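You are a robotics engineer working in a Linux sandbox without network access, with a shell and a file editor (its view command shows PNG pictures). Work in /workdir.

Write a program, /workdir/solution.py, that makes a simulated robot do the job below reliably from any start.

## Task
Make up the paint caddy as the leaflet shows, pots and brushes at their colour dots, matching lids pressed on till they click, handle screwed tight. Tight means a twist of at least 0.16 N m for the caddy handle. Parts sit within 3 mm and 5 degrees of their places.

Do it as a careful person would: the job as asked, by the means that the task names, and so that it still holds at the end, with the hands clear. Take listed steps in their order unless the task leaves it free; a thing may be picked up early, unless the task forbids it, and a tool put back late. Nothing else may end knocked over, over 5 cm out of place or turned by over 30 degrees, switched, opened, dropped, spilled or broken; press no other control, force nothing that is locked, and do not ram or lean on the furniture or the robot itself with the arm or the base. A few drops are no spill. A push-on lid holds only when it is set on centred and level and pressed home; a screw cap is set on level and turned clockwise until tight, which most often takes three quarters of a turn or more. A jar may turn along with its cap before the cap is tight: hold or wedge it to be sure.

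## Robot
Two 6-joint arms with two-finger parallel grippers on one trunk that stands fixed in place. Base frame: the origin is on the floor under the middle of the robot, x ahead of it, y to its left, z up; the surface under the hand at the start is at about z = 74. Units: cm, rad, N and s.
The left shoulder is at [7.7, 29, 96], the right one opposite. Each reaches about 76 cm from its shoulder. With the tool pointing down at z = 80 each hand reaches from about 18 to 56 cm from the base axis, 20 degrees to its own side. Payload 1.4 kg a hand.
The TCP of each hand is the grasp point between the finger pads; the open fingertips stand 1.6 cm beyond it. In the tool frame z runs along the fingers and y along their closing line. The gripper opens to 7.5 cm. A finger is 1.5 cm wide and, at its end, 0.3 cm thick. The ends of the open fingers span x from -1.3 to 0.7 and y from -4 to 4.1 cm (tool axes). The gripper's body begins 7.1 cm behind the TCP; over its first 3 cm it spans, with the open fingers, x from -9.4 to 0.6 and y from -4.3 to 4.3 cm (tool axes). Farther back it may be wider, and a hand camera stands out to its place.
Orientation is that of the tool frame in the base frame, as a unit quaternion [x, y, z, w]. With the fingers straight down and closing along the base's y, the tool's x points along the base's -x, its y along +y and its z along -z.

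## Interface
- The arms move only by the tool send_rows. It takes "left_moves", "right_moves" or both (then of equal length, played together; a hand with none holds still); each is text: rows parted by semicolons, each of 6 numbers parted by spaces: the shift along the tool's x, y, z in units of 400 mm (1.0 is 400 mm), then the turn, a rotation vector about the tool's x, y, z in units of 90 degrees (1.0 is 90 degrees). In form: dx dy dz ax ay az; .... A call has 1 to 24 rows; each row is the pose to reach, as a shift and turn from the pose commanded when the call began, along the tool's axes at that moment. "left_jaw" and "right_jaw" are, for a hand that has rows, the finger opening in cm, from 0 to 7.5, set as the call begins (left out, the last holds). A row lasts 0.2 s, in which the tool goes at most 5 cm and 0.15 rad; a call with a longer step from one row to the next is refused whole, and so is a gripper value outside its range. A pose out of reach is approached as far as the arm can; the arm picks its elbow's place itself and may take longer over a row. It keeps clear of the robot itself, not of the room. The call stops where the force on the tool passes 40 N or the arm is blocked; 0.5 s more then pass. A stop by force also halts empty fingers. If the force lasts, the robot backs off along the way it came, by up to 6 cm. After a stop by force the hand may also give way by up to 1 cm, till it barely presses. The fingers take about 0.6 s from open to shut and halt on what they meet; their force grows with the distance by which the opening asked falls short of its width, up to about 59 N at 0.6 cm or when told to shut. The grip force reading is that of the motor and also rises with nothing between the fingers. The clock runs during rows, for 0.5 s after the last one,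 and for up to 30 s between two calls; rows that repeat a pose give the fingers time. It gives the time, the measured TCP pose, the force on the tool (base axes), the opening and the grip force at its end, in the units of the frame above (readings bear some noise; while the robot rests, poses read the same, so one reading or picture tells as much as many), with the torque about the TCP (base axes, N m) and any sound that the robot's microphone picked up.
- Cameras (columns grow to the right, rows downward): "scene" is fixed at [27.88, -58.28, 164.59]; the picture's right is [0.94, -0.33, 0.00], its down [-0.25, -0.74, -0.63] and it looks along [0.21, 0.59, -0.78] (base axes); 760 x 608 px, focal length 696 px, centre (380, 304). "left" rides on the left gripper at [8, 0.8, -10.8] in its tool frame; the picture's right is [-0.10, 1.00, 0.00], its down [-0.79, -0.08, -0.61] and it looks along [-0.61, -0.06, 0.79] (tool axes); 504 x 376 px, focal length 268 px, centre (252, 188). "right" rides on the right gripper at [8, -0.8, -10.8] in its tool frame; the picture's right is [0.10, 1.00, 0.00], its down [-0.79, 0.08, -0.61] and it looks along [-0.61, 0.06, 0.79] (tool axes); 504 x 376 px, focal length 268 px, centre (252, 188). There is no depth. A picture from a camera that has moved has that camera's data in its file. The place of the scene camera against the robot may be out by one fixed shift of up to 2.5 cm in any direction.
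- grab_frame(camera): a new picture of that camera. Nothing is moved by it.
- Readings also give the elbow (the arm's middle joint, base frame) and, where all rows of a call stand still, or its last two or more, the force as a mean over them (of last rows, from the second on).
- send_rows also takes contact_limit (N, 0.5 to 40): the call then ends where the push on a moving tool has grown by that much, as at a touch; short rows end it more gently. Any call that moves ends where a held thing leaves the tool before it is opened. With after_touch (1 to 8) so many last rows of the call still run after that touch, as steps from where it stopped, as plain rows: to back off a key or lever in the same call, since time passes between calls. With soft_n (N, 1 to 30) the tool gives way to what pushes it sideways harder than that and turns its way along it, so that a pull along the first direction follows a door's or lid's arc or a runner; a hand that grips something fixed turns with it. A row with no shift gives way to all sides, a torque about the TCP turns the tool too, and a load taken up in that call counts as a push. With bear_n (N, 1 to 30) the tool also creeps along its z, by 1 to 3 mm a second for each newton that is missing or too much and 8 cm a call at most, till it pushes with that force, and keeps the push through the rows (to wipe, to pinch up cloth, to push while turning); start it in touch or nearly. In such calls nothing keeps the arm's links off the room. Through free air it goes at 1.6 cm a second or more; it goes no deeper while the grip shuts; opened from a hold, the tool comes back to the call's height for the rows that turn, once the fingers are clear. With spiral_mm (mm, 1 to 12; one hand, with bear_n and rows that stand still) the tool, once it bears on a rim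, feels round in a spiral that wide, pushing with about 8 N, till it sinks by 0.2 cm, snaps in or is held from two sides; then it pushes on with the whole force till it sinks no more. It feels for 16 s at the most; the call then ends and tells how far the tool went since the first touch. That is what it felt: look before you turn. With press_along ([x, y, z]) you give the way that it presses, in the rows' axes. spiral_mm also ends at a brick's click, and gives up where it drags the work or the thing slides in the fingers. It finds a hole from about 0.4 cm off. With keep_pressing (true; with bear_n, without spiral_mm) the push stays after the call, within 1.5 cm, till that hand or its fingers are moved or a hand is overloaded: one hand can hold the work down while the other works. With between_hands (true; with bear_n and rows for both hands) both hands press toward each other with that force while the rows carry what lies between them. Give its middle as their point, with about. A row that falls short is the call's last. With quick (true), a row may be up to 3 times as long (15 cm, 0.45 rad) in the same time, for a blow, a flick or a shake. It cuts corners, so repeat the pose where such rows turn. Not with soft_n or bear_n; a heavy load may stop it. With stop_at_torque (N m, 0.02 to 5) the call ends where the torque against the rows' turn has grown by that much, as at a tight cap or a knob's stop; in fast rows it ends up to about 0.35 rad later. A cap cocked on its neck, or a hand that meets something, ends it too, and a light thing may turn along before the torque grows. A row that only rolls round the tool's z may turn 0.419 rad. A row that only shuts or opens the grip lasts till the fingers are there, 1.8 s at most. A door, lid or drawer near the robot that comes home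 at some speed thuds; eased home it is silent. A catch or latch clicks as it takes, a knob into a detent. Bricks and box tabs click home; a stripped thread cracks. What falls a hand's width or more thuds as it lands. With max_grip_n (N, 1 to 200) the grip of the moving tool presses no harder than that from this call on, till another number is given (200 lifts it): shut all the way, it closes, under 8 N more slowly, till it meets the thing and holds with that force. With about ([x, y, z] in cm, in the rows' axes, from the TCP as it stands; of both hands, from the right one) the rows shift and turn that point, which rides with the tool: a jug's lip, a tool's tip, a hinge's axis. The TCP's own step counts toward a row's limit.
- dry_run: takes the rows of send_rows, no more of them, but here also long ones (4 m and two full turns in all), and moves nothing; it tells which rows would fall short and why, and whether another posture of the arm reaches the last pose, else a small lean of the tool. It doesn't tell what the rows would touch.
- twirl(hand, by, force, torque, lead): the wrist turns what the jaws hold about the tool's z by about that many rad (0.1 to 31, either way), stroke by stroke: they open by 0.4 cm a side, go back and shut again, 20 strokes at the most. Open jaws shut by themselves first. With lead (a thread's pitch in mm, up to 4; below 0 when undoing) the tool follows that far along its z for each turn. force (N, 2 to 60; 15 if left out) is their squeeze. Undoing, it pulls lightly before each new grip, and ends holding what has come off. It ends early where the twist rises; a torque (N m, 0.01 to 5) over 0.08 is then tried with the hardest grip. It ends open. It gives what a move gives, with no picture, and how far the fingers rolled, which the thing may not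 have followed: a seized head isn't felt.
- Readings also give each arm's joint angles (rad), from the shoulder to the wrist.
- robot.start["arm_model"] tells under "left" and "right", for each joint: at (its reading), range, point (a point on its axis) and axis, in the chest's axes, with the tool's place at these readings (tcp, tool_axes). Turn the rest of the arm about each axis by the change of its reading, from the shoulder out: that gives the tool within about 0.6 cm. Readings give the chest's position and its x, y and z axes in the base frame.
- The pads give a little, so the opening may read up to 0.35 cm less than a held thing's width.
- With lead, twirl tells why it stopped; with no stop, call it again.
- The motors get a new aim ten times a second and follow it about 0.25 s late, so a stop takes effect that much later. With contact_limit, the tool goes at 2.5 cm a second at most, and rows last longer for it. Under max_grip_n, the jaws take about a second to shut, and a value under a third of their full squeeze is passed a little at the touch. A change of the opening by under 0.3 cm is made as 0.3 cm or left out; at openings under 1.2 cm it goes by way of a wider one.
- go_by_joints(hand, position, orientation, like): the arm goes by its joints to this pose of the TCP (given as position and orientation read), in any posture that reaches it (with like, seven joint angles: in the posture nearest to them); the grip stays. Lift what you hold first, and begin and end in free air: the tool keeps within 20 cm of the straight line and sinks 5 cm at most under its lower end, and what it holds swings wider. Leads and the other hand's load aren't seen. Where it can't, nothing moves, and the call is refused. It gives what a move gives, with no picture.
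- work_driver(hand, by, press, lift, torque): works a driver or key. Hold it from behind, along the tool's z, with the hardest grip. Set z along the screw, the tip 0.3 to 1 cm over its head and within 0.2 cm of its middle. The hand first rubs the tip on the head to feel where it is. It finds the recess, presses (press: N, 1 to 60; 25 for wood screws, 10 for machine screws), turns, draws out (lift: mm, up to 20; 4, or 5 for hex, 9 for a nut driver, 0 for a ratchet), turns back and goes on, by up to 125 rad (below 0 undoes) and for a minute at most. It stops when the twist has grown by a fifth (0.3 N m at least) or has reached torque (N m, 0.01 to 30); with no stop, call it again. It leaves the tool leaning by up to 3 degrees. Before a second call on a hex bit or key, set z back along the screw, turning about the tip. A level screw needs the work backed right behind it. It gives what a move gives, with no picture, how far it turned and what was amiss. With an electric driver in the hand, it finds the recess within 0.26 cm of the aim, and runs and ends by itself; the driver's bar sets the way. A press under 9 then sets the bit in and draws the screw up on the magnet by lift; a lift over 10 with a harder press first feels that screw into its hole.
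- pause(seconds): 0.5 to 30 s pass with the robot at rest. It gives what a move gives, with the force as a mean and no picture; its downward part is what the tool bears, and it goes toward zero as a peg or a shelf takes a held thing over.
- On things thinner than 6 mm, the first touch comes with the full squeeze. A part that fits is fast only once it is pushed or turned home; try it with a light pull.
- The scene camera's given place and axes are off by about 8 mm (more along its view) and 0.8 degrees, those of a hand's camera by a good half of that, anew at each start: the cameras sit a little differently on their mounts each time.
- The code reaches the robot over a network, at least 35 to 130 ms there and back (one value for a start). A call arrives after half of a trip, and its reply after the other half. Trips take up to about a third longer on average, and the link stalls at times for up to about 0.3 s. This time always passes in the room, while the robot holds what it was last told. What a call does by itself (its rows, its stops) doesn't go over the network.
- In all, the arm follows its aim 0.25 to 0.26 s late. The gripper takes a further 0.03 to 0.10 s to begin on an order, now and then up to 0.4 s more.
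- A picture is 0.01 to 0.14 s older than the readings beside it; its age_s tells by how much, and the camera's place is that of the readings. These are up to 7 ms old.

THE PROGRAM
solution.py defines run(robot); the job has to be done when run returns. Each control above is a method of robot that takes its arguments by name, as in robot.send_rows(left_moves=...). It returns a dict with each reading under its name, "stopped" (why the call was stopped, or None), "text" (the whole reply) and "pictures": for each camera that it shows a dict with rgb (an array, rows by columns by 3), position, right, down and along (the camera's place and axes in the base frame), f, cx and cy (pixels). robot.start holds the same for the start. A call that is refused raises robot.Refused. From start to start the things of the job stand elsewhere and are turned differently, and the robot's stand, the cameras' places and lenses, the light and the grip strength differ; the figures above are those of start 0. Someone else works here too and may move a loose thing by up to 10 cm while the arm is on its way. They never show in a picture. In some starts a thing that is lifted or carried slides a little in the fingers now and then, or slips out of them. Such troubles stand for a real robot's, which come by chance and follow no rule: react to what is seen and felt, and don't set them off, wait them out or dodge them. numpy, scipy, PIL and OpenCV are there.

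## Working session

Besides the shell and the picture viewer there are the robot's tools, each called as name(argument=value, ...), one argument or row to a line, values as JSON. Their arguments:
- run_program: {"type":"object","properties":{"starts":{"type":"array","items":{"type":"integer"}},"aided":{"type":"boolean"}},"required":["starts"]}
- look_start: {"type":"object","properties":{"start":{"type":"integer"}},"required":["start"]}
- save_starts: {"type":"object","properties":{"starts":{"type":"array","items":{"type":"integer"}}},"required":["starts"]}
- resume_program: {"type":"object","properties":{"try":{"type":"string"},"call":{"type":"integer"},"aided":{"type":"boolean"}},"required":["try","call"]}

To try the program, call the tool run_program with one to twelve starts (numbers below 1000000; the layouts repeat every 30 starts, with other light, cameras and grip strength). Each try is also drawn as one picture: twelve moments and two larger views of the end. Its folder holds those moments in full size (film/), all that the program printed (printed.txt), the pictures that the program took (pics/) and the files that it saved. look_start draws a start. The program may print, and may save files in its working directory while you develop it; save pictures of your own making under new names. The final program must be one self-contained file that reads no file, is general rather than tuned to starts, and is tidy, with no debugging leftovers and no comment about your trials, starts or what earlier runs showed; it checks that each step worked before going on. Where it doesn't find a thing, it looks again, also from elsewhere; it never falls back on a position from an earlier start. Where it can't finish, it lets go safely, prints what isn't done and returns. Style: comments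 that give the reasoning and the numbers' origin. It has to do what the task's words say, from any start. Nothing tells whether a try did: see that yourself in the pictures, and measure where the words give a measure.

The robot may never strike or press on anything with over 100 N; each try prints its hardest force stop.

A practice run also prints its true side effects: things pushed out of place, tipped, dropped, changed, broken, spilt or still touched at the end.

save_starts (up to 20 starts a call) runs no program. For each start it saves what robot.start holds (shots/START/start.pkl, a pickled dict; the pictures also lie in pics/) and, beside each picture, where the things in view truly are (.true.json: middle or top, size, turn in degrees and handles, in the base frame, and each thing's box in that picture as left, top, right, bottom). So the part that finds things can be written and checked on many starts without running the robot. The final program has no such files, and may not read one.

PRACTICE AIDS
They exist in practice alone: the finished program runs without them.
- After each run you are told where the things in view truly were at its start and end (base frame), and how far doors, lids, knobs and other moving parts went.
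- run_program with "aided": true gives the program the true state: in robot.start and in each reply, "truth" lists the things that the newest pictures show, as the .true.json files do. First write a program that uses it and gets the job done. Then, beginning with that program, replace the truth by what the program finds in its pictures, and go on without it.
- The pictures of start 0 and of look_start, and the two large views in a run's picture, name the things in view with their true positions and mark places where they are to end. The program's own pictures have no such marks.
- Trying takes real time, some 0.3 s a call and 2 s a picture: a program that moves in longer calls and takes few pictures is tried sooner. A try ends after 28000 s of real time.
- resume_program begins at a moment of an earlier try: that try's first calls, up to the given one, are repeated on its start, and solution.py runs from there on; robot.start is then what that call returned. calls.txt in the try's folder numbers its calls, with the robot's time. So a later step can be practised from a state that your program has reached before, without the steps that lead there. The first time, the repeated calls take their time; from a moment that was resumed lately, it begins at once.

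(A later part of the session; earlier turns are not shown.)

```bash
cd /workdir/dev && cat src/45_things.py src/47_find.py src/50_plan.py
```

```text
# ---------------------------------------------------------------- the loose things

class Shape:
    """A body of revolution: convex parts, each a list of (radius, height over the middle) in cm."""

    def __init__(self, parts, rim=None, plain=None):
        self.parts, self.rim = parts, rim  # `rim` is a circle on top that shows as an edge inside the outline
        self.plain = len(parts) if plain is None else plain  # how many parts are round enough to be fitted
        self.clouds = [np.vstack([ring(r, 48) + h * UP for r, h in part]) for part in parts]
        self.radius, self.half = np.vstack(parts).max(0)

    def outline(self, view, p, R):
        polygons, found = [], []
        for cloud in self.clouds:
            P = p + cloud @ R.T
            uv = view.project(P)
            order = cv2.convexHull(uv.astype(np.float32), returnPoints=False)[:, 0]
            side = np.roll(uv[order], -1, 0) - uv[order]
            polygons.append((P[order], uv[order], unit(np.c_[side[:, 1], -side[:, 0]]), np.cumsum(norm(side, axis=1))))
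        for i, (P, _, normals, length) in enumerate(polygons[:self.plain]):
            count = int(np.clip(length[-1] / 2.5, 20, 100))
            at = (np.arange(count) + 0.5) * length[-1] / count
            k = np.minimum(np.searchsorted(length, at), len(P) - 1)
            back = ((length[k] - at) / (np.diff(length, prepend=0)[k] + 1e-9))[:, None]
            points = P[k] * back + P[(k + 1) % len(P)] * (1 - back)
            uv, keep = view.project(points), np.ones(count, bool)
            for _, corners, outward, _ in polygons[:i] + polygons[i + 1:]:
                keep &= (uv @ outward.T - np.sum(corners * outward, 1)).max(1) > 0.3
            found.append((points[keep], normals[k][keep]))
        if self.rim:
            outward = ring(1, 40) @ R.T
            P = p + self.rim[0] * outward + self.rim[1] * R[:, 2]
            toward = unit(view.p - P)
            keep = (np.sum(toward * outward, 1) > 0.25) & (toward @ R[:, 2] > 0.1)
            found.append((P[keep], view.normals(P, np.cross(R[:, 2], outward))[keep]))
        return np.vstack([f[0] for f in found]), np.vstack([f[1] for f in found]), None


SHAPES = {
    'pot': Shape([[(1.8, -2.1), (1.8, 1.3)], [(1.66, 1.3), (1.66, 2.1)]]),
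    'lid': Shape([[(2.0, -0.55), (2.0, 0.55)]], rim=(2.0, 0.55)),
    'beaker': Shape([[(2.5, -3.3), (2.5, 3.3)]], rim=(2.38, 3.3)),
    'handle': Shape([[(0.9, -5.35), (0.9, -3.5), (0.7, 1.0)], [(0.7, 1.0), (0.95, 3.0)], [(0.95, 3.0), (1.55, 3.4), (1.55, 4.7), (1.1, 5.35)]]),
    'brush': Shape([[(0.35, -8.4), (0.45, -1.0), (0.4, 3.0)], [(0.4, 3.0), (0.8, 5.5), (0.8, 8.4)]], plain=1),
}


def upright(axis):
    """Axes whose z lies along `axis`, by the shortest turn from upright."""
    side = np.cross(UP, axis)
    return turn(unit(side) * np.arctan2(norm(side), axis[2]))


class Thing:
    """A loose thing; p (its middle) and R (z along its axis, to its top) are None until it has been seen."""

    def __init__(self, kind, colour):
        self.kind, self.colour, self.shape = kind, colour, SHAPES[kind]
        self.name = '%s %s' % (colour, kind)
        self.size = np.hypot(self.shape.radius, self.shape.half)
        self.p = self.R = self.held = None
        self.placed = False

    def distance(self, P):
        along = (P - self.p) @ self.R[:, 2]
        across = np.sqrt(np.maximum(np.sum((P - self.p) ** 2, -1) - along ** 2, 0))
        least = np.inf
        for part in self.shape.parts[-2:] if self.kind == 'pot' else self.shape.parts:
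            (_, low), (radius, high) = np.min(part, 0), np.max(part, 0)
            a, b = across - radius, np.abs(along - (low + high) / 2) - (high - low) / 2
            least = np.minimum(least, np.hypot(np.maximum(a, 0), np.maximum(b, 0)) + np.minimum(np.maximum(a, b), 0))
        return least

    def hulls(self):
        return [self.p + cloud[::3] @ self.R.T for cloud in self.shape.clouds]

    def balls(self, p, R):
        """Points on its surface as balls without radius, for a middle at p and axes R."""
        heights = np.linspace(-self.shape.half, self.shape.half, int(self.shape.half) + 2)
        radii = np.interp(heights, *np.vstack(self.shape.parts).T[::-1])
        P = np.vstack([ring(r, 8 if r > 1 else 4) + h * UP for r, h in zip(radii, heights)])
        return np.c_[p + P @ R.T, np.zeros(len(P))]


# ---------------------------------------------------------------- finding things

# Hue (degrees) and saturation of the paints in opponent colours, once the table has been made grey.
HUES = {'red': (33, 0.6), 'orange': (53, 0.52), 'yellow': (78, 0.5), 'green': (165, 0.35), 'teal': (-147, 0.33),
        'blue': (-109, 0.52), 'purple': (-58, 0.27), 'brown': (39, 0.25)}
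WORK_BOX = np.array([[-40.0, -64], [22, 56]])  # the table before the leaflet, in the caddy's axes


class Tones:
    """A picture's colours freed from its cast and exposure: the mat has brightness 1 and the bare table 1.5."""

    def __init__(self, view, caddy):
        grid = np.stack(np.meshgrid(np.arange(-32, 18, 1.5), np.arange(-56, 46, 1.5), [MAT - DECK]), -1).reshape(-1, 3)
        P = caddy.p + grid @ caddy.R.T
        P = P[view.shows(view.project(P)) & (caddy.inside(P, DECK_BOX) < -1) & ((P - view.p) @ view.R[:, 2] > 2)]
        ground = sample(view.rgb, view.project(P)) / np.where(caddy.ground(P) == MAT, 1, 1.5)[:, None]
        ground = ground[(np.ptp(ground, axis=1) < 0.45 * ground.mean(1)) & (ground.mean(1) > 50)]
        grey = np.median(ground, 0) if len(ground) > 8 else np.full(3, 130.0)
        image = cv2.GaussianBlur(view.rgb, (0, 0), 0.8) / grey.astype(np.float32)
        opponent = image @ OPPONENT.T.astype(np.float32)
        self.light = image.mean(2)
        self.hue = deg(np.arctan2(opponent[..., 2], opponent[..., 1]))
        self.saturation = np.hypot(opponent[..., 1], opponent[..., 2]) / (1.73 * self.light + 0.02)
        dy, dx = np.gradient(opponent, axis=(0, 1))
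        self.tensor = np.dstack([np.sum(dx * dx, 2), np.sum(dx * dy, 2), np.sum(dy * dy, 2)])
        self.maps = {}

    def like(self, colour):
        """0 to 1 for each pixel: how well it has that colour."""
        if colour not in self.maps:
            def ramp(x, zero, one):
                return np.clip((x - zero) / (one - zero), 0, 1)
            if colour in HUES:
                hue, saturation = HUES[colour]
                like = ramp(np.abs((self.hue - hue + 180) % 360 - 180), 16, 9) * ramp(self.saturation / saturation, 0.35, 0.65)
                if colour == 'brown':
                    like *= ramp(self.saturation, 0.48, 0.38) * ramp(self.light, 0.95, 0.75)
            else:
                low, high = {'black': ((0, 0.05), (0.62, 0.5)), 'grey': ((0.2, 0.3), (1.4, 1.15)), 'white': ((0.8, 1.15), (9, 8))}[colour]
                like = ramp(self.saturation, 0.2, 0.12) * ramp(self.light, *low) * ramp(self.light, *high)
            self.maps[colour] = like.astype(np.float32)
        return self.maps[colour]

    def striking(self, colour):
        """What sets a thing of that colour off from its ground: the light of a white top, the dark of the beaker's mouth."""
        if colour == 'white':
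            return self.like(colour) * np.clip(self.light - 1, 0, 0.9) * 2
        return self.like(colour) * np.clip(4.5 - 5 * self.light, 0, 1) if colour == 'grey' else self.like(colour)

    def rate(self, view, colour, uv, normals):
        """For outlines (any leading axes): the sum of each point's evidence, 0 to 1, and how many points are in view."""
        def pick(image, offset):
            at = np.rint(uv + offset * normals).astype(int)
            return image[np.clip(at[..., 1], 0, image.shape[0] - 1), np.clip(at[..., 0], 0, image.shape[1] - 1)]
        xx, xy, yy = np.moveaxis(pick(self.tensor, 0), -1, 0)
        across = xx * normals[:, 0] ** 2 + 2 * xy * normals[:, 0] * normals[:, 1] + yy * normals[:, 1] ** 2
        edge = np.sqrt(np.maximum(3 * across - 2 * (xx + yy), 0))  # nothing for an edge over 35 degrees askew
        like = self.like(colour)
        value = edge / (edge + 0.012) * pick(like, -2.5)
        if colour not in ('white', 'grey'):
            value = value * (1 - 0.6 * pick(like, 2.5))
        shown = view.shows(uv)
        return np.sum(value * shown, -1), shown.sum(-1)


class Finder:
    """Finds things by colour and outline in pictures whose cameras' places are known."""

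    def __init__(self, caddy):
        self.caddy = caddy

    def tones(self, view):
        if not hasattr(view, 'tones'):
            view.tones = Tones(view, self.caddy)
        return view.tones

    def spots(self, view, thing, near, radius):
        """Up to four points, at about the thing's height, where the picture has a blob of its colour and size."""
        cell, height = 0.35, {'brush': MAT + 7, 'beaker': MAT + 6}.get(thing.kind, MAT + thing.shape.half * 0.5)
        axis = np.arange(-radius - 5, radius + 5, cell)
        P = np.stack(np.meshgrid(near[0] + axis, near[1] + axis, [height]), -1)[:, :, 0]
        uv = view.project(P)
        shown = view.shows(uv) & ((P - view.p) @ view.R[:, 2] > 3)
        flat = sample(self.tones(view).striking(thing.colour), uv) * shown

        def mean(cm):
            return cv2.GaussianBlur(flat, (0, 0), cm / cell) / (cv2.GaussianBlur(shown.astype(np.float32), (0, 0), cm / cell) + 0.05)
        size = 1.8 if thing.kind in ('brush', 'handle') else 1.1
        blob = mean(size) - mean(2.2 * size)
        peak = (blob == ndimage.maximum_filter(blob, 9)) & (blob > 0.035) & shown & (norm(P[..., :2] - near[:2], axis=-1) < radius)
        peak &= (self.caddy.inside(P, WORK_BOX) > 0) & (norm(P - view.p, axis=-1) < 55)
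        return P[peak][np.argsort(-blob[peak])[:4]]

    def stances(self, thing, view, spot):
        """The ways in which the thing may rest about that spot: middle and axes."""
        shape, ray = thing.shape, spot - view.p
        anchor = {'beaker': 3.0, 'brush': -1.4}.get(thing.kind, 0)  # the height over its middle of what the spot shows

        def rest(axis, height, anchor=0.0):
            point = spot
            for _ in range(2):
                level = DECK if self.caddy.inside(point, DECK_BOX) > 0 else self.caddy.ground(point)
                point = view.p + ray * (level + height + anchor - view.p[2]) / ray[2]
            return point - anchor * UP, upright(axis)
        found = [rest(UP, shape.half, anchor)]
        if thing.kind in ('pot', 'lid') and abs(self.caddy.inside(found[0][0], MAT_BOX)) < 3:
            # Half on the mat, it leans away from it by 15 to 28 degrees.
            p = found[0][0]
            away = min((self.caddy.R @ v for v in ring(1, 4)), key=lambda v: self.caddy.inside(p + v, MAT_BOX))
            found.append((view.p + ray * (MAT + shape.half - 0.3 - view.p[2]) / ray[2], upright(unit(UP + 0.38 * away))))
        if thing.kind != 'lid':
            rise = 0.065 if thing.kind == 'handle' else 0  # it lies on its knob and its foot
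            found += [rest(unit(axis + rise * UP), shape.radius * 0.8 if thing.kind in ('handle', 'brush') else shape.radius)
                      for axis in ring(1, {'handle': 24, 'brush': 36}.get(thing.kind, 12))]
        return found

    def guesses(self, view, thing, spot):
        """The two stances whose outlines, shifted about the spot, suit the picture best."""
        scale = view.f / ((spot - view.p) @ view.R[:, 2])
        steps = np.linspace(-1, 1, 17) * max(1.8, 0.45 * thing.shape.half) * scale
        shifts = np.stack(np.meshgrid(steps, steps), -1).reshape(-1, 1, 2)
        found = []
        for p, R in self.stances(thing, view, spot):
            P, normals, _ = thing.shape.outline(view, p, R)
            some = slice(None, None, len(P) // 30 + 1)
            value, count = self.tones(view).rate(view, thing.colour, view.project(P[some]) + shifts, normals[some])
            value = value / (count + 0.15 * len(P[some]) + 1)
            ray = view.R @ np.r_[(view.project(p) + shifts[value.argmax(), 0] - view.centre) / view.f, 1]
            found.append((value.max() + 0.05 * (R[2, 2] > 0.8), view.p + ray * (p[2] - view.p[2]) / ray[2], R))
        return [f for f in sorted(found, key=lambda f: -f[0])[:2] if f[0] > 0.3]

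    def rating(self, views, thing, p, R):
        """The evidence for the thing at that pose, 0 to 1; few points in view count as little evidence."""
        total, count = 0, 12
        for view in views:
            P, normals, _ = thing.shape.outline(view, p, R)
            value, shown = self.tones(view).rate(view, thing.colour, view.project(P), normals)
            total, count = total + value, count + shown
        return total / count

    def seeing(self, views, p, things, most=4):
        """The nearest views that show the point p, with the given things hidden where they stand before it."""
        views = [v for v in views if (p - v.p) @ v.R[:, 2] > 4 and v.shows(v.project(p + ring(1.5, 6) @ v.R.T)).sum() >= 2]
        views = sorted(views, key=lambda v: norm(p - v.p))[:most]
        deck = Box(self.caddy.p, self.caddy.R, (*DECK_BOX[0], MAT - DECK), (*DECK_BOX[1], 0)).hulls()
        for view in views:
            self.tones(view)
        return [v.covered([hull for t in things if norm((t.p - v.p)[:2]) < norm((p - v.p)[:2]) for hull in t.hulls()]
                          + (deck if self.behind_deck(v.p, p) else [])) for v in views]

    def behind_deck(self, eye, p):
        return self.caddy.inside(p, DECK_BOX) < 0 < self.caddy.inside(eye + (p - eye) * np.linspace(0, 1, 30)[:, None], DECK_BOX).max()

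    def candidates(self, views, thing, near, radius, others):
        """Poses that the thing may have within `radius` of `near`, best first, as (rating, fit)."""
        guesses = []
        for view in views:
            self.tones(view)
            view = view.covered([hull for t in others for hull in t.hulls()])
            guesses += [guess for spot in self.spots(view, thing, near, radius) for guess in self.guesses(view, thing, spot)]
        found, tried = [], []
        for _, p, R in sorted(guesses, key=lambda guess: -guess[0]):
            if len(tried) < 8 and not any(norm(p - q) < 1 and R[:, 2] @ axis > 0.97 for q, axis in tried):
                tried.append((p, R[:, 2]))
                seeing = self.seeing(views, p, others)
                tilt = 2 if R[2, 2] > 0.99 else 8
                fit = align(seeing, thing.shape.outline, p, R, spread((1, 1, 0.3), (tilt, tilt, 12)), (7, 5, 3, 2))
                found.append((self.rating(seeing, thing, fit.p, fit.R), fit))
        return sorted(found, key=lambda f: -f[0])

    def assign(self, views, wanted, near, radius, known):
        """Gives each wanted thing its best pose, the surest first, so that no two claim the same spot."""
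        known = list(known)
        for plain in (False, True):  # paints first: they are the surest, and then hide what lies behind them
            group = [t for t in wanted if (t.colour not in HUES) == plain]
            found = [(rating, t, fit) for t in group for rating, fit in self.candidates(views, t, near, radius, known)]
            for rating, thing, fit in sorted(found, key=lambda f: -f[0]):
                if rating > 0.4 and thing not in known and all(t.distance(fit.p) > 0.5 for t in known):
                    thing.p, thing.R, thing.rating = fit.p, fit.R, rating
                    known.append(thing)
        return [t for t in wanted if t not in known]


PAINTS = ('red', 'yellow', 'white', 'black', 'green', 'blue')
BRUSHES = ('orange', 'purple', 'teal')
KIT = ([('pot', c) for c in PAINTS] + [('lid', c) for c in PAINTS] + [('brush', c) for c in BRUSHES]
       + [('beaker', 'grey'), ('handle', 'brown')])


# ---------------------------------------------------------------- keeping clear

class Box:
    def __init__(self, p, R, low, high):
        self.p, self.R, self.half = p + R @ (np.add(low, high) / 2), R, np.subtract(high, low) / 2
        self.size = norm(self.half)

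    def distance(self, P):
        d = np.abs((P - self.p) @ self.R) - self.half
        return norm(np.maximum(d, 0), axis=-1) + np.minimum(d.max(-1), 0)

    def hulls(self):
        return [self.p + (np.array(list(itertools.product((-1, 1), repeat=3))) * self.half) @ self.R.T]


class Ball:
    def __init__(self, p, size):
        self.p, self.size = p, size

    def distance(self, P):
        return norm(P - self.p, axis=-1) - self.size


def hand_balls(arm, gap, load=True):
    """The hand and what it holds as balls (x, y, z, radius) in tool axes."""
    camera = arm.mount[0] - arm.mount[1][:, 2] * 1.3
    balls = [np.c_[finger(side, gap), np.zeros(len(FINGER))] for side in (-1, 1)] + [np.c_[PALM, np.zeros(len(PALM))]]
    balls.append([(-4.4, 0, -11, 3.3), (-4.4, 0, -15, 3.3), (-4.4, 0, -18, 3.5), (*camera, 1.7), (5, 0, -12.4, 1), (2, 0, -12.4, 1)])
    if load and arm.load:
        balls.append(arm.load.balls(*arm.load.held))
    return np.vstack(balls)


def arm_balls(arm, q):
    """Wrist, forearm and elbow as middles and radii; the wrist's motor stands out 9 cm along its axis."""
    axes, points, _, _ = arm.chain(q)
    elbow, hinge, wrist, out = points[..., 2, :], points[..., 3, :], points[..., 4, :], -axes[..., 4, :]
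    middles = [wrist + 3 * out, wrist + 7 * out, hinge] + [elbow + t * (hinge - elbow) for t in (0, 0.25, 0.5, 0.75)]
    return np.stack(middles, -2), np.array([3.6, 3.6, 5, 6, 4.5, 4.5, 4.5])


def clearance(arm, q, balls, obstacles, floor=True):
    """The least distance (cm) of hand and arm from the obstacles, for each row of readings q."""
    q = np.nan_to_num(q)
    p, R = arm.pose(q)
    middles, radii = arm_balls(arm, q)
    P = np.concatenate([p[..., None, :] + balls[:, :3] @ np.swapaxes(R, -1, -2), middles], -2)
    radii = np.r_[balls[:, 3], radii]
    least = np.minimum((P[..., 2] - radii).min(-1) - TABLE, 6) if floor else np.full(P.shape[:-2], 6.0)
    low, high = P.reshape(-1, 3).min(0), P.reshape(-1, 3).max(0)
    for obstacle in obstacles:
        if norm(obstacle.p - np.clip(obstacle.p, low, high)) < obstacle.size + 9:
            least = np.minimum(least, (obstacle.distance(P) - radii).min(-1))
    return least


def between(a, b, count):
    return a[..., None, :] + (b - a)[..., None, :] * (np.arange(1, count + 1) / count)[:, None]


def route(arm, goal, obstacles, gap, wanted=2.0):
    """Readings from the present posture to `goal`: straight in joint space where that is clear, else by two via points."""
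    balls = hand_balls(arm, gap)
    start = arm.q
    ends = clearance(arm, np.array([start, goal]), balls, obstacles)

    def shortfall(corners):
        # Near its ends the way can't be clearer than they are; from there the room asked for grows with the distance.
        path = np.concatenate([between(a, b, count) for a, b, count in corners], -2)
        tcp = arm.pose(path)[0]
        asked = wanted
        for end, room in zip((start, goal), ends):
            asked = np.minimum(asked, room - 0.2 + 0.25 * norm(tcp - arm.pose(end)[0], axis=-1))
        return np.maximum(asked - clearance(arm, path, balls, obstacles), 0).max(-1)

    def rows(a, b):
        return between(a, b, int(max(norm(arm.pose(a)[0] - arm.pose(b)[0]) / 3, np.abs(b - a).max() / 0.11)) + 1)

    if shortfall([(start, goal, 2 * len(rows(start, goal)))]) <= 0:
        return rows(start, goal)
    random = np.random.default_rng(0)
    best = (np.inf,)
    for wide in (0.4, 0.8, 1.3, 2):
        vias = []
        for end, other in ((start, goal), (goal, start)):
            p, R = arm.pose(end + (other - end) * random.uniform(0, 0.4, (40, 1)) * random.integers(0, 2, (40, 1)))
            back = unit(np.r_[(arm.kin.base - arm.pose(end)[0])[:2], 0])
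            p = p + wide * (random.uniform(2, 14, (40, 1)) * UP + random.uniform(0, 8, (40, 1)) * back + random.normal(0, 1.5, (40, 3)))
            vias.append(arm.readings_for(p, R))
        a, b = (via[(arm.kin.margin(vias[0]) > 0.03) & (arm.kin.margin(vias[1]) > 0.03)] for via in vias)
        if len(a):
            short = shortfall([(start + 0 * a, a, 6), (a, b, 14), (b, goal + 0 * b, 6)])
            cost = 20 * short + norm(a - start, axis=1) + norm(b - a, axis=1) + norm(goal - b, axis=1)
            i = cost.argmin()
            if cost[i] < best[0]:
                best = cost[i], short[i], a[i], b[i]
            if best[1] <= 0:
                break
    if len(best) == 1 or best[1] > 0.6 * wanted:
        raise Trouble('no clear way for the %s arm' % arm.side)
    _, _, a, b = best
    return np.vstack([rows(start, a), rows(a, b), rows(b, goal)])
```

```bash
cd /workdir/dev && cat src/70_job.py expB.py t13.py truths.py; ls ../runs | tail -30
```

```text
# ---------------------------------------------------------------- the work place

class Bench:
    """What is known of the work place, and the arms' ways through it."""

    def __init__(self, robot):
        self.robot = robot
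        self.arms = {side: Arm(robot, side) for side in ('left', 'right')}
        self.caddy = None
        self.things = {}
        self.surveyed = False

    def other(self, arm):
        return self.arms['left' if arm.side == 'right' else 'right']

    def obstacles(self, arm, but=()):
        # The robot's own shelf reaches to x = 15 and z = 91.
        found = [Box(np.zeros(3), np.eye(3), (-20, -45, 60), (16, 45, 92))]
        other = self.other(arm)
        p, R = other.pose()
        found += [Ball(p + R @ b[:3], b[3]) for b in np.array([(-1, 0, -1, 5), (-4, 0, -8, 8), (-4, 0, -15, 5), (8, 0, -12, 3)])]
        found += [Ball(middle, radius + 1) for middle, radius in zip(*arm_balls(other, other.q))]
        if self.caddy:
            c = self.caddy
            found.append(Box(c.p, c.R, (*DECK_BOX[0], -3), (*DECK_BOX[1], 0)))
            found.append(Box(c.p, c.R, (21, -50, -4), (40, 50, 40)))  # the leaflet's stand behind the mat
            found.append(Box(c.p, c.R, (-11.8, -48.7, -4), (21, 40.3, MAT - DECK)))
            found.append(Ball(c.at(STUD, DECK + 0.7), 0.7))
        if not self.surveyed:
            found.append(Box(np.zeros(3), np.eye(3), (18, -70, 60), (90, 80, 83)))
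            found.append(Box(np.zeros(3), np.eye(3), (55, -45, 60), (90, 0, 93)))
        return found + [thing for thing in self.things.values() if thing.p is not None and thing is not arm.load and thing not in but]

    def travel(self, arm, goal, jaw=None, but=()):
        gap = arm.gap if jaw is None else max(jaw, arm.gap)
        path = route(arm, goal, self.obstacles(arm, but), gap)
        arm.move(path, jaw=jaw)

    def park(self, arm):
        """Draws the arm back to its own side, clear of the other's work and of the table."""
        side = np.sign(arm.kin.base[1])
        goal = arm.kin.solve(arm.kin.base + [24, 16 * side, 5], aim(35 * side, 5))
        if np.abs(goal - arm.q).max() > 0.1:
            self.travel(arm, goal)

    def viewpoint(self, arm, target, distance, slope, swing=0, roll=0, room=3.0):
        """Readings at which the camera sees `target` in the free half of its picture, from about that distance, that
        many degrees off the vertical and that far round from the line to the shoulder."""
        radial = deg(np.arctan2(*(target - arm.kin.base)[1::-1]))
        grid = np.stack(np.meshgrid(np.arange(-60, 61, 15), np.arange(-30, 41, 6), (-10, 0, 10), (0.85, 1, 1.15, 1.35, 1.6), indexing='ij'), -1).reshape(-1, 4)
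        sight = unit(arm.mount[1] @ [0, -0.2, 1])  # 11 degrees above the picture's middle, as the fingers fill the bottom
        R = aim(radial + swing + grid[:, 0], slope - deg(np.arccos(sight[2])) + grid[:, 1], roll + grid[:, 2])
        q = arm.readings_for(target - R @ arm.mount[0] - (R @ sight) * distance * grid[:, 3:], R)
        cost = (grid[:, 0] / 30) ** 2 + (grid[:, 1] / 14) ** 2 + (grid[:, 2] / 15) ** 2 + (np.log(grid[:, 3]) / 0.22) ** 2
        order = [i for i in np.argsort(cost + 1000 * (arm.kin.margin(q) < 0.06))[:240]]
        for some in np.array_split(order, 6):
            good = (arm.kin.margin(q[some]) >= 0.06) & (clearance(arm, q[some], hand_balls(arm, arm.gap), self.obstacles(arm)) > room)
            if good.any():
                return q[some][good][0]
        raise Trouble('no place to look from')

    def look(self, arm, rough=False):
        """A picture; where it shows the caddy, it also refines the arm's model."""
        view = arm.look()
        if self.caddy:
            fit = self.caddy.measure(view.covered(self.blocking(view)), rough)
            if DEBUG > 1: print('  look', arm.side, fit.matched, fit.visible, (fit.p - self.caddy.p).round(2), deg(rotvec(fit.R @ self.caddy.R.T)).round(1))
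            if fit.matched > max(50, 0.6 * fit.visible):
                arm.note(view, fit, self.caddy.p, self.caddy.R)
                arm.locate(view)
                view.caddy = fit
        return view

    def blocking(self, view, but=()):
        return [hull for thing in self.things.values() if thing.p is not None and thing not in but for hull in thing.hulls()]

    def find_caddy(self):
        """Looks for the caddy from the scene camera and, if an arm is in the way, from the hands."""
        left, right = self.arms.values()
        for arm, y in ((None, 0), (left, 15), (right, -10), (left, 35), (right, -30)):
            if arm:
                self.park(self.other(arm))
                self.travel(arm, self.viewpoint(arm, np.array([50, y, DECK]), 42, 35))
            view = arm.look() if arm else View(self.robot.grab_frame(camera='scene')['pictures']['scene'])
            score, xy, heading = Caddy.search(view, (50, 0), 45, rad(np.arange(-180, 180, 6)))
            caddy = Caddy(xy, heading)
            fit = caddy.measure(view, True)
            if score > 0.4 and fit.matched > max(200, 0.7 * fit.visible):
                ray = fit.p - view.p
                self.caddy = Caddy((view.p + ray * (DECK - view.p[2]) / ray[2])[:2], np.arctan2(fit.R[1, 0], fit.R[0, 0]))
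                return
        raise Trouble('the caddy is not to be seen')

    def calibrate(self, arm):
        """Looks at the caddy in postures that differ in every joint, with the fingers at several openings."""
        self.park(self.other(arm))
        middle = self.caddy.at(DECK_BOX.mean(0))
        views = []
        for distance, slope, swing, roll, jaw in ((40, 35, 0, 0, 7.5), (36, 30, 40, 15, 3.5), (30, 55, 20, -20, 0.0),
                                                  (34, 35, -40, -10, 5.5), (42, 60, -15, 20, 1.5), (28, 35, 0, 0, 0.0)):
            self.travel(arm, self.viewpoint(arm, middle, distance, slope, swing, roll), jaw)
            views.append(self.look(arm, rough=len(arm.sightings) < 4))
            if len(views) in (1, 4, 6):
                arm.fit_fingers(views)
        if len(arm.sightings) < 4:
            raise Trouble('the %s hand does not see the caddy well enough' % arm.side)
        return views

DEBUG=0
def run(robot):
    robot=Logged(robot); b=Bench(robot); V=[]
    try:
        b.find_caddy()
        for side in ('right','left'):
            a=b.arms[side]; V+=[(side,v) for v in b.calibrate(a)]
            s=1 if side=='left' else -1
            for x,y,d,sl in ((40,s*14,40,20),(56,s*20,38,35),(58,s*38,38,35),(38,s*42,40,15),(46,s*28,34,25)):
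                t=np.array([x,(b.caddy.p[1]+6 if s>0 else b.caddy.p[1]-10)+y-s*4,MAT])
                b.travel(a,b.viewpoint(a,t,d,sl)); V.append((side,b.look(a)))
    finally:
        for s,v in V:
            a=b.arms[s]; v.rgb=v.rgb.astype(np.uint8); p,R=a.kin.pose(a.true_angles(*v.state)); v.tool=(p+a.errors[18:21],R); v.p,v.R=a.on_mount(*v.tool)
            if hasattr(v,'caddy'): v.caddy=tuple(v.caddy)
        robot.save(views=[(s,vars(v)) for s,v in V],caddy=(b.caddy.p,b.caddy.R),arms={s:dict(errors=a.errors,sightings=a.sightings,mount=a.mount,ff=tuple(a.finger_fit or ()),trail=a.trail) for s,a in b.arms.items()})
from env import *
for d in RUNS[int(sys.argv[1]):int(sys.argv[2])]:
    b,V,T=survey(d); F=Finder(b.caddy); th=[Thing(*k) for k in KIT]; t0=time.time()
    V=V[5:11]+V[16:]
    miss=F.assign(V,th,b.caddy.at((-8,-4)),62,[])
    out=[];E=[]
    for t in th:
        if t.p is None: out.append(t.name+' MISSING'); continue
        if t.name not in T: out.append('%s ? %.2f %s'%(t.name,t.rating,b.caddy.local(t.p).round(0))); continue
        e=t.p-T[t.name]['p']; tilt=deg(np.arccos(t.R[2,2])); E.append(t.rating)
        if norm(e)>.7 or abs(tilt-T[t.name]['tilt'])>8 or t.rating<.55: out.append('%s %.2f %s tilt %.0f/%d'%(t.name,t.rating,e.round(1),tilt,T[t.name]['tilt']))
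    print(d[-11:],'%.1fs'%(time.time()-t0),'%.2f'%np.median(E),' | '.join(out))
import json,glob
def truth(s):
    T={}
    for f in glob.glob(f'/workdir/shots/{s}/pics/*.true.json'):
        for t in json.load(open(f))['things']: T[t['name']]=t
    return T
if __name__=='__main__':
  for s in range(30):
    T=truth(s)
    print(s,' '.join(n.replace(' paint pot','P').replace(' pot lid','L').replace(' paintbrush','B').replace('rinse ','').replace('caddy ','')[-4:][-1]+':'+','.join('%.0f'%v for v in t['centre'][:2])+('/%d'%t['tilt'] if t['tilt'] else '')+('@%d'%t['yaw'] if 'handle' in n or t['tilt']>60 else '') for n,t in sorted(T.items(),key=lambda a:a[0].split()[-1]) if 'brush' not in n or 'orange' in n))
002_start1
004_start0
005_start0
005_start2
006_start0
007_start0
008_start0
008_start1
009_start0
009_start2
010_start10
010_start13
010_start20
010_start22
010_start23
010_start25
010_start27
010_start28
010_start29
010_start3
010_start4
010_start8
```

View /workdir/start0/pics/000_scene.png

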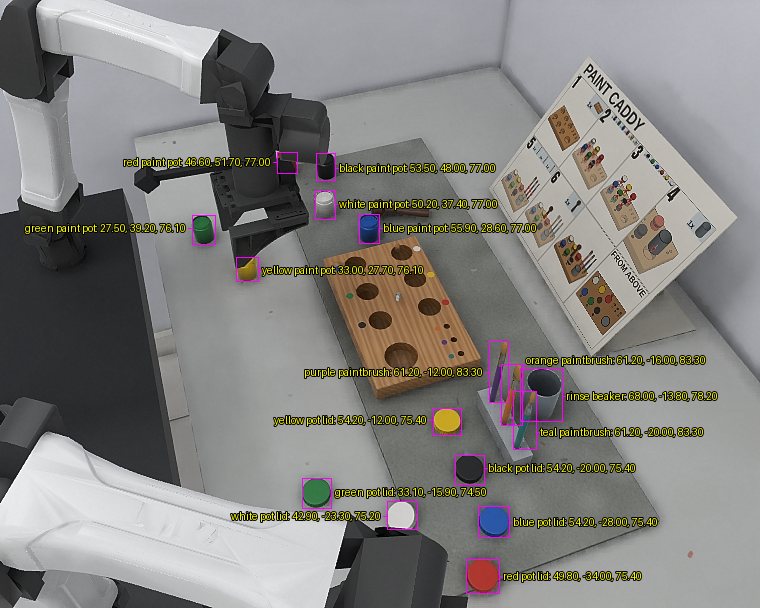

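```bash
cd /workdir/dev && cat sv.py zoom.py mont.py; python truths.py | cut -c1-260; cat ../shots/0/pics/000_scene.true.json | head -60
```

```text
from env import *
ims=[]
for r in sys.argv[2:]:
    L,b=loadrun(glob.glob('../runs/'+r)[0]); V=L['views']
    ims+=[V[i][1]['rgb'] for i in eval(sys.argv[1])]
while len(ims)%4: ims.append(0*ims[0])
cv2.imwrite('../v/m.png',np.vstack([np.hstack(ims[i:i+4]) for i in range(0,len(ims),4)])[...,::-1])
from env import *
def world(b,T):
    c=np.array([55,30.22+T['orange paintbrush']['centre'][1],77.3])
    return lambda p: b.caddy.p+b.caddy.R@(np.array(p)-c)
if __name__=='__main__':
  C={}
  for d in sorted(glob.glob('../runs/009*')+glob.glob('../runs/010*')):
    st=int(d.split('start')[1]); T=truth(st); L,b=loadrun(d); W=world(b,T)
    for f in glob.glob(d+'/pics/*.true.json'):
        for t in json.load(open(f))['things']: T[t['name']]=t
    for s,vd in L['views']:
        v=mkview(vd)
        for n,t in T.items():
            P=W(t['centre']); uv=v.project(P); z=(P-v.p)@v.R[:,2]
            r=(8.5 if 'brush' in n else 6 if 'handle' in n else 4 if 'beaker' in n else 3)*v.f/z
            if z>0 and v.shows(uv+ring(r*.8,12)[:,:2],0).all():
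                k=n.split()[-1]+('L' if t['tilt']>60 else '')
                M=np.array([[r/125,0,uv[0]-r],[0,r/125,uv[1]-r]])
                C.setdefault(k,[]).append((z,cv2.warpAffine(vd['rgb'],M,(250,250),flags=cv2.INTER_CUBIC|cv2.WARP_INVERSE_MAP)))
  print({k:len(v) for k,v in C.items()})
  rows=[np.hstack(([x[1] for x in sorted(v,key=lambda x:x[0])]+[np.zeros((250,250,3),np.uint8)]*7)[:7]) for k,v in C.items()]
  cv2.imwrite('../v/m.png',np.vstack(rows)[...,::-1])
import sys
from PIL import Image, ImageDraw
def mont(files,out,cols=3,scale=1):
    ims=[Image.open(f).convert('RGB') for f in files]
    w,h=int(504*scale),int(376*scale)
    W=Image.new('RGB',(w*cols,h*((len(ims)+cols-1)//cols)))
    for i,(im,f) in enumerate(zip(ims,files)):
        im=im.resize((w,h),Image.LANCZOS); ImageDraw.Draw(im).text((4,4),f.split('/')[-1],fill=(255,0,255))
        W.paste(im,(w*(i%cols),h*(i//cols)))
    W.save(out)
if __name__=='__main__':
    mont(sys.argv[4:],sys.argv[1],int(sys.argv[2]),float(sys.argv[3]))
0 r:68,-14 L:43,-23/21 L:54,-12 L:50,-34 L:54,-28 L:33,-16 L:54,-20 B:61,-16 P:50,37 P:33,28 P:47,52 P:56,29 P:28,39 P:54,48
1 r:71,-28 L:32,-11 L:54,-12 L:44,-34/21 L:48,-27 L:38,1 L:55,-21 B:61,-16 P:53,42 P:46,28 P:46,48 P:55,32 P:31,26 P:53,52
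2 r:69,-36 L:29,-16 L:54,-19 L:41,-31 L:54,-36 L:39,-18 L:48,-27 B:61,-21 P:53,33 P:40,26/90@86 P:37,43 P:53,22 P:31,30 P:54,44
3 r:67,-14 L:36,-8 L:54,-12 L:28,-25 L:53,-33 L:43,-14/20 L:51,-19 B:61,-16 P:51,36 P:40,26/90@-86 P:36,47 P:51,31 P:42,37/20 P:54,45
4 r:66,-36 L:46,-27 L:54,-24 L:35,-42 L:54,-38 L:35,-4 L:53,-31 B:61,-26 P:53,26 P:45,22 P:48,40 P:55,20 P:35,25 P:55,48/90@176
5 r:66,-27 L:47,-22 L:49,-15 L:35,-24 L:51,-33 L:37,-6 L:54,-25 B:61,-21 P:54,30 P:47,25 P:46,52/90@-2 P:52,24 P:46,38 P:55,44
6 r:68,-29 L:32,-10 L:55,-9 L:43,-29/24 L:53,-26 L:47,-12 L:56,-19 B:61,-16 P:55,38 P:45,31 P:36,43 P:55,28 P:49,38 P:52,52
7 r:69,-21 L:34,-15 L:55,-6 L:45,-27 L:53,-25 L:39,8 L:53,-18 B:61,-11 P:53,45 P:42,32/18 P:33,46 P:55,35 P:33,39 P:52,57
8 r:69,-26 L:32,-9 L:54,-12 L:36,-25 L:54,-28 L:47,-12 L:54,-20 B:61,-16 P:52,39 P:38,29 P:34,49 P:52,30 P:39,41/90@84 P:49,49
9 r:70,-19 L:43,-23/22 L:52,-11 L:29,-28 L:54,-28 L:28,4 L:50,-18 B:61,-16 P:55,38 P:47,28 P:49,52 P:55,30 P:31,41 P:55,46
10 r:71,-10 L:38,-18 L:54,-7 L:50,-30/27 L:54,-23 L:40,-12 L:55,-17 B:61,-11 P:55,39 P:39,35/90@84 P:47,49 P:55,31 P:32,34 P:52,57
11 r:67,-30 L:47,-30 L:54,-22 L:36,-32 L:55,-40 L:38,-3 L:54,-29 B:61,-26 P:55,28 P:48,22 P:46,42 P:55,20 P:32,35 P:53,38
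12 r:70,-14 L:45,-12 L:52,-9 L:47,-26 L:54,-23 L:31,3 L:55,-17 B:61,-11 P:51,40 P:41,29 P:30,47 P:55,33 P:33,38 P:55,51
13 r:67,-14 L:35,-9 L:54,-12 L:37,-22 L:50,-35/28 L:45,-11 L:53,-21 B:61,-16 P:55,36 P:47,30 P:35,34 P:55,30 P:49,35 P:56,50
14 r:68,-26 L:34,-13 L:54,-12 L:37,-28 L:54,-28 L:47,-12 L:53,-19 B:61,-16 P:55,38 P:39,28/90@90 P:36,47 P:55,30 P:25,25 P:51,45
15 r:70,-35 L:47,-30 L:55,-19 L:35,-43 L:56,-40 L:32,-24 L:54,-30 B:61,-26 P:52,29 P:49,19 P:30,36 P:55,20 P:47,28 P:52,38
16 r:67,-38 L:45,-32 L:51,-23 L:26,-33 L:56,-37 L:43,-24/26 L:54,-30 B:61,-26 P:55,28 P:40,21 P:30,41 P:54,22 P:39,34 P:49,37
17 r:69,-23 L:44,-18 L:55,-11 L:46,-32 L:54,-28 L:45,-9 L:54,-20 B:61,-16 P:53,33 P:45,29 P:30,46 P:53,27 P:38,27 P:49,46
18 r:66,-27 L:48,-18 L:55,-9 L:33,-29 L:54,-31 L:32,-14 L:54,-20 B:61,-16 P:56,40 P:37,20 P:33,42 P:52,32 P:46,37 P:53,46
19 r:64,-26 L:30,-13 L:56,-13 L:39,-23 L:55,-30 L:28,-2 L:54,-21 B:61,-16 P:55,38 P:47,30 P:50,52 P:54,29 P:47,40 P:55,46
20 r:70,-28 e:62,41/86@8 L:48,-16 L:55,-10 L:28,-16 L:52,-29 L:31,-6 L:54,-20 B:61,-16 P:53,36 P:44,27 P:39,48/90@-94 P:55,30 P:31,22
21 r:72,-24 e:61,40/86@-129 L:47,-20 L:54,-12 L:33,-16 L:56,-32 L:39,-8 L:54,-20 B:61,-16 P:52,35 P:38,21 P:55,30 P:35,33 P:50,45
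22 r:68,-32 L:45,-27 L:54,-17 L:45,-36 L:52,-38 L:43,-19/22 L:53,-23 B:61,-21 P:55,30 P:47,24 P:42,40/19 P:55,25 P:47,33 P:51,40
23 r:71,-23 L:29,-16 L:54,-11 L:46,-36/23 L:55,-36/21 L:32,-7 L:51,-18 B:61,-16 P:55,38 P:25,21 P:37,44 P:49,32 P:47,38 P:56,50
24 r:68,-34 L:47,-20 L:54,-12 L:46,-32 L:52,-27 L:38,-9 L:54,-20 B:61,-16 P:49,38 P:46,26 P:38,42 P:52,32 P:29,28 P:53,49
25 r:62,-20 L:46,-18 L:53,-8 L:46,-25 L:55,-28 L:46,-10 L:54,-15 B:61,-11 P:55,43 P:47,35 P:28,44 P:55,35 P:47,43 P:49,57
26 r:65,-31 L:29,-10 L:55,-9 L:39,-30 L:55,-29 L:38,-14 L:52,-18 B:61,-16 P:55,38 P:36,24 P:39,48/90@95 P:50,29 P:38,35 P:56,51
27 r:61,-26 L:32,-19 L:54,-12 L:42,-27/16 L:52,-31 L:36,-11 L:54,-20 B:61,-16 P:52,40 P:44,33 P:40,50/90@92 P:53,28 P:35,33 P:53,58/90@2
28 r:65,-38 e:68,31/86@-127 L:43,-27/20 L:54,-17 L:42,-34/15 L:49,-33 L:40,-3 L:49,-24 B:61,-21 P:54,32 P:45,23 P:45,38 P:44,29 P:51,46
29 r:62,-16 L:32,0 L:53,-3 L:31,-18 L:52,-18 L:47,-2 L:49,-10 B:61,-6 P:55,45 P:34,22 P:39,59/90@85 P:55,40 P:45,42 P:52,50
{"time_s": 0.0, "things": [{"name": "white paint pot", "centre": [50.2, 37.4, 77.0], "size": [3.6, 3.6, 4.2], "yaw": -49.0, "tilt": 0, "foot_top_z": [74.9, 79.1], "box": [315, 190, 335, 219]}, {"name": "yellow paint pot", "centre": [33.0, 27.7, 76.1], "size": [3.6, 3.6, 4.2], "yaw": -119.0, "tilt": 0, "foot_top_z": [74.0, 78.2], "box": [236, 257, 258, 281]}, {"name": "red paint pot", "centre": [46.6, 51.7, 77.0], "size": [3.6, 3.6, 4.2], "yaw": 37.0, "tilt": 0, "foot_top_z": [74.9, 79.1], "box": [277, 152, 297, 173]}, {"name": "blue paint pot", "centre": [55.9, 28.6, 77.0], "size": [3.6, 3.6, 4.2], "yaw": -81.0, "tilt": 0, "foot_top_z": [74.9, 79.1], "box": [359, 214, 379, 243]}, {"name": "green paint pot", "centre": [27.5, 39.2, 76.1], "size": [3.6, 3.6, 4.2], "yaw":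 -1.0, "tilt": 0, "foot_top_z": [74.0, 78.2], "box": [192, 215, 215, 244]}, {"name": "black paint pot", "centre": [53.5, 48.0, 77.0], "size": [3.6, 3.6, 4.2], "yaw": 158.0, "tilt": 0, "foot_top_z": [74.9, 79.1], "box": [316, 153, 335, 180]}, {"name": "orange paintbrush", "centre": [61.2, -16.0, 83.3], "size": [1.6, 0.9, 16.8], "yaw": -90.0, "tilt": 0, "foot_top_z": [74.9, 91.7], "box": [501, 364, 522, 425]}, {"name": "purple paintbrush", "centre": [61.2, -12.0, 83.3], "size": [1.1, 0.9, 16.8], "yaw": -90.0, "tilt": 0, "foot_top_z": [74.9, 91.7], "box": [489, 341, 508, 402]}, {"name": "teal paintbrush", "centre": [61.2, -20.0, 83.3], "size": [0.9, 0.9, 16.8], "yaw": -90.0, "tilt": 0, "foot_top_z": [74.9, 91.7], "box": [513, 391, 536, 449]}, {"name": "rinse beaker", "centre": [68.0, -13.8, 78.2], "size": [5.0, 5.0, 6.6], "yaw": 75.0, "tilt": 0, "foot_top_z": [74.9, 81.5], "box": [520, 368, 562, 421]}, {"name": "white pot lid", "centre": [42.9, -23.3, 75.2], "size": [4.0, 4.0, 1.1], "yaw": -19.0, "tilt": 21, "foot_top_z": [73.8, 76.6], "box": [387, 501, 417, 529]}, {"name": "yellow pot lid", "centre": [54.2, -12.0, 75.4], "size": [4.0, 4.0, 1.1], "yaw": -90.0, "tilt": 0, "foot_top_z": [74.9, 76.0], "box": [433, 408, 461, 435]}, {"name": "red pot lid", "centre": [49.8, -34.0, 75.4], "size": [4.0, 4.0, 1.1], "yaw": -170.0, "tilt": 0, "foot_top_z": [74.9, 76.0], "box": [466, 559, 499, 593]}, {"name": "blue pot lid", "centre": [54.2, -28.0, 75.4], "size": [4.0, 4.0, 1.1], "yaw": -90.0, "tilt": 0, "foot_top_z": [74.9, 76.0], "box": [478, 506, 509, 537]}, {"name": "green pot lid", "centre": [33.1, -15.9, 74.5], "size": [4.0, 4.0, 1.1], "yaw": -22.0, "tilt": 0, "foot_top_z": [74.0, 75.1], "box": [302, 478, 331, 508]}, {"name": "black pot lid", "centre": [54.2, -20.0, 75.4], "size":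 [4.0, 4.0, 1.1], "yaw": -90.0, "tilt": 0, "foot_top_z": [74.9, 76.0], "box": [455, 455, 484, 484]}]}
```

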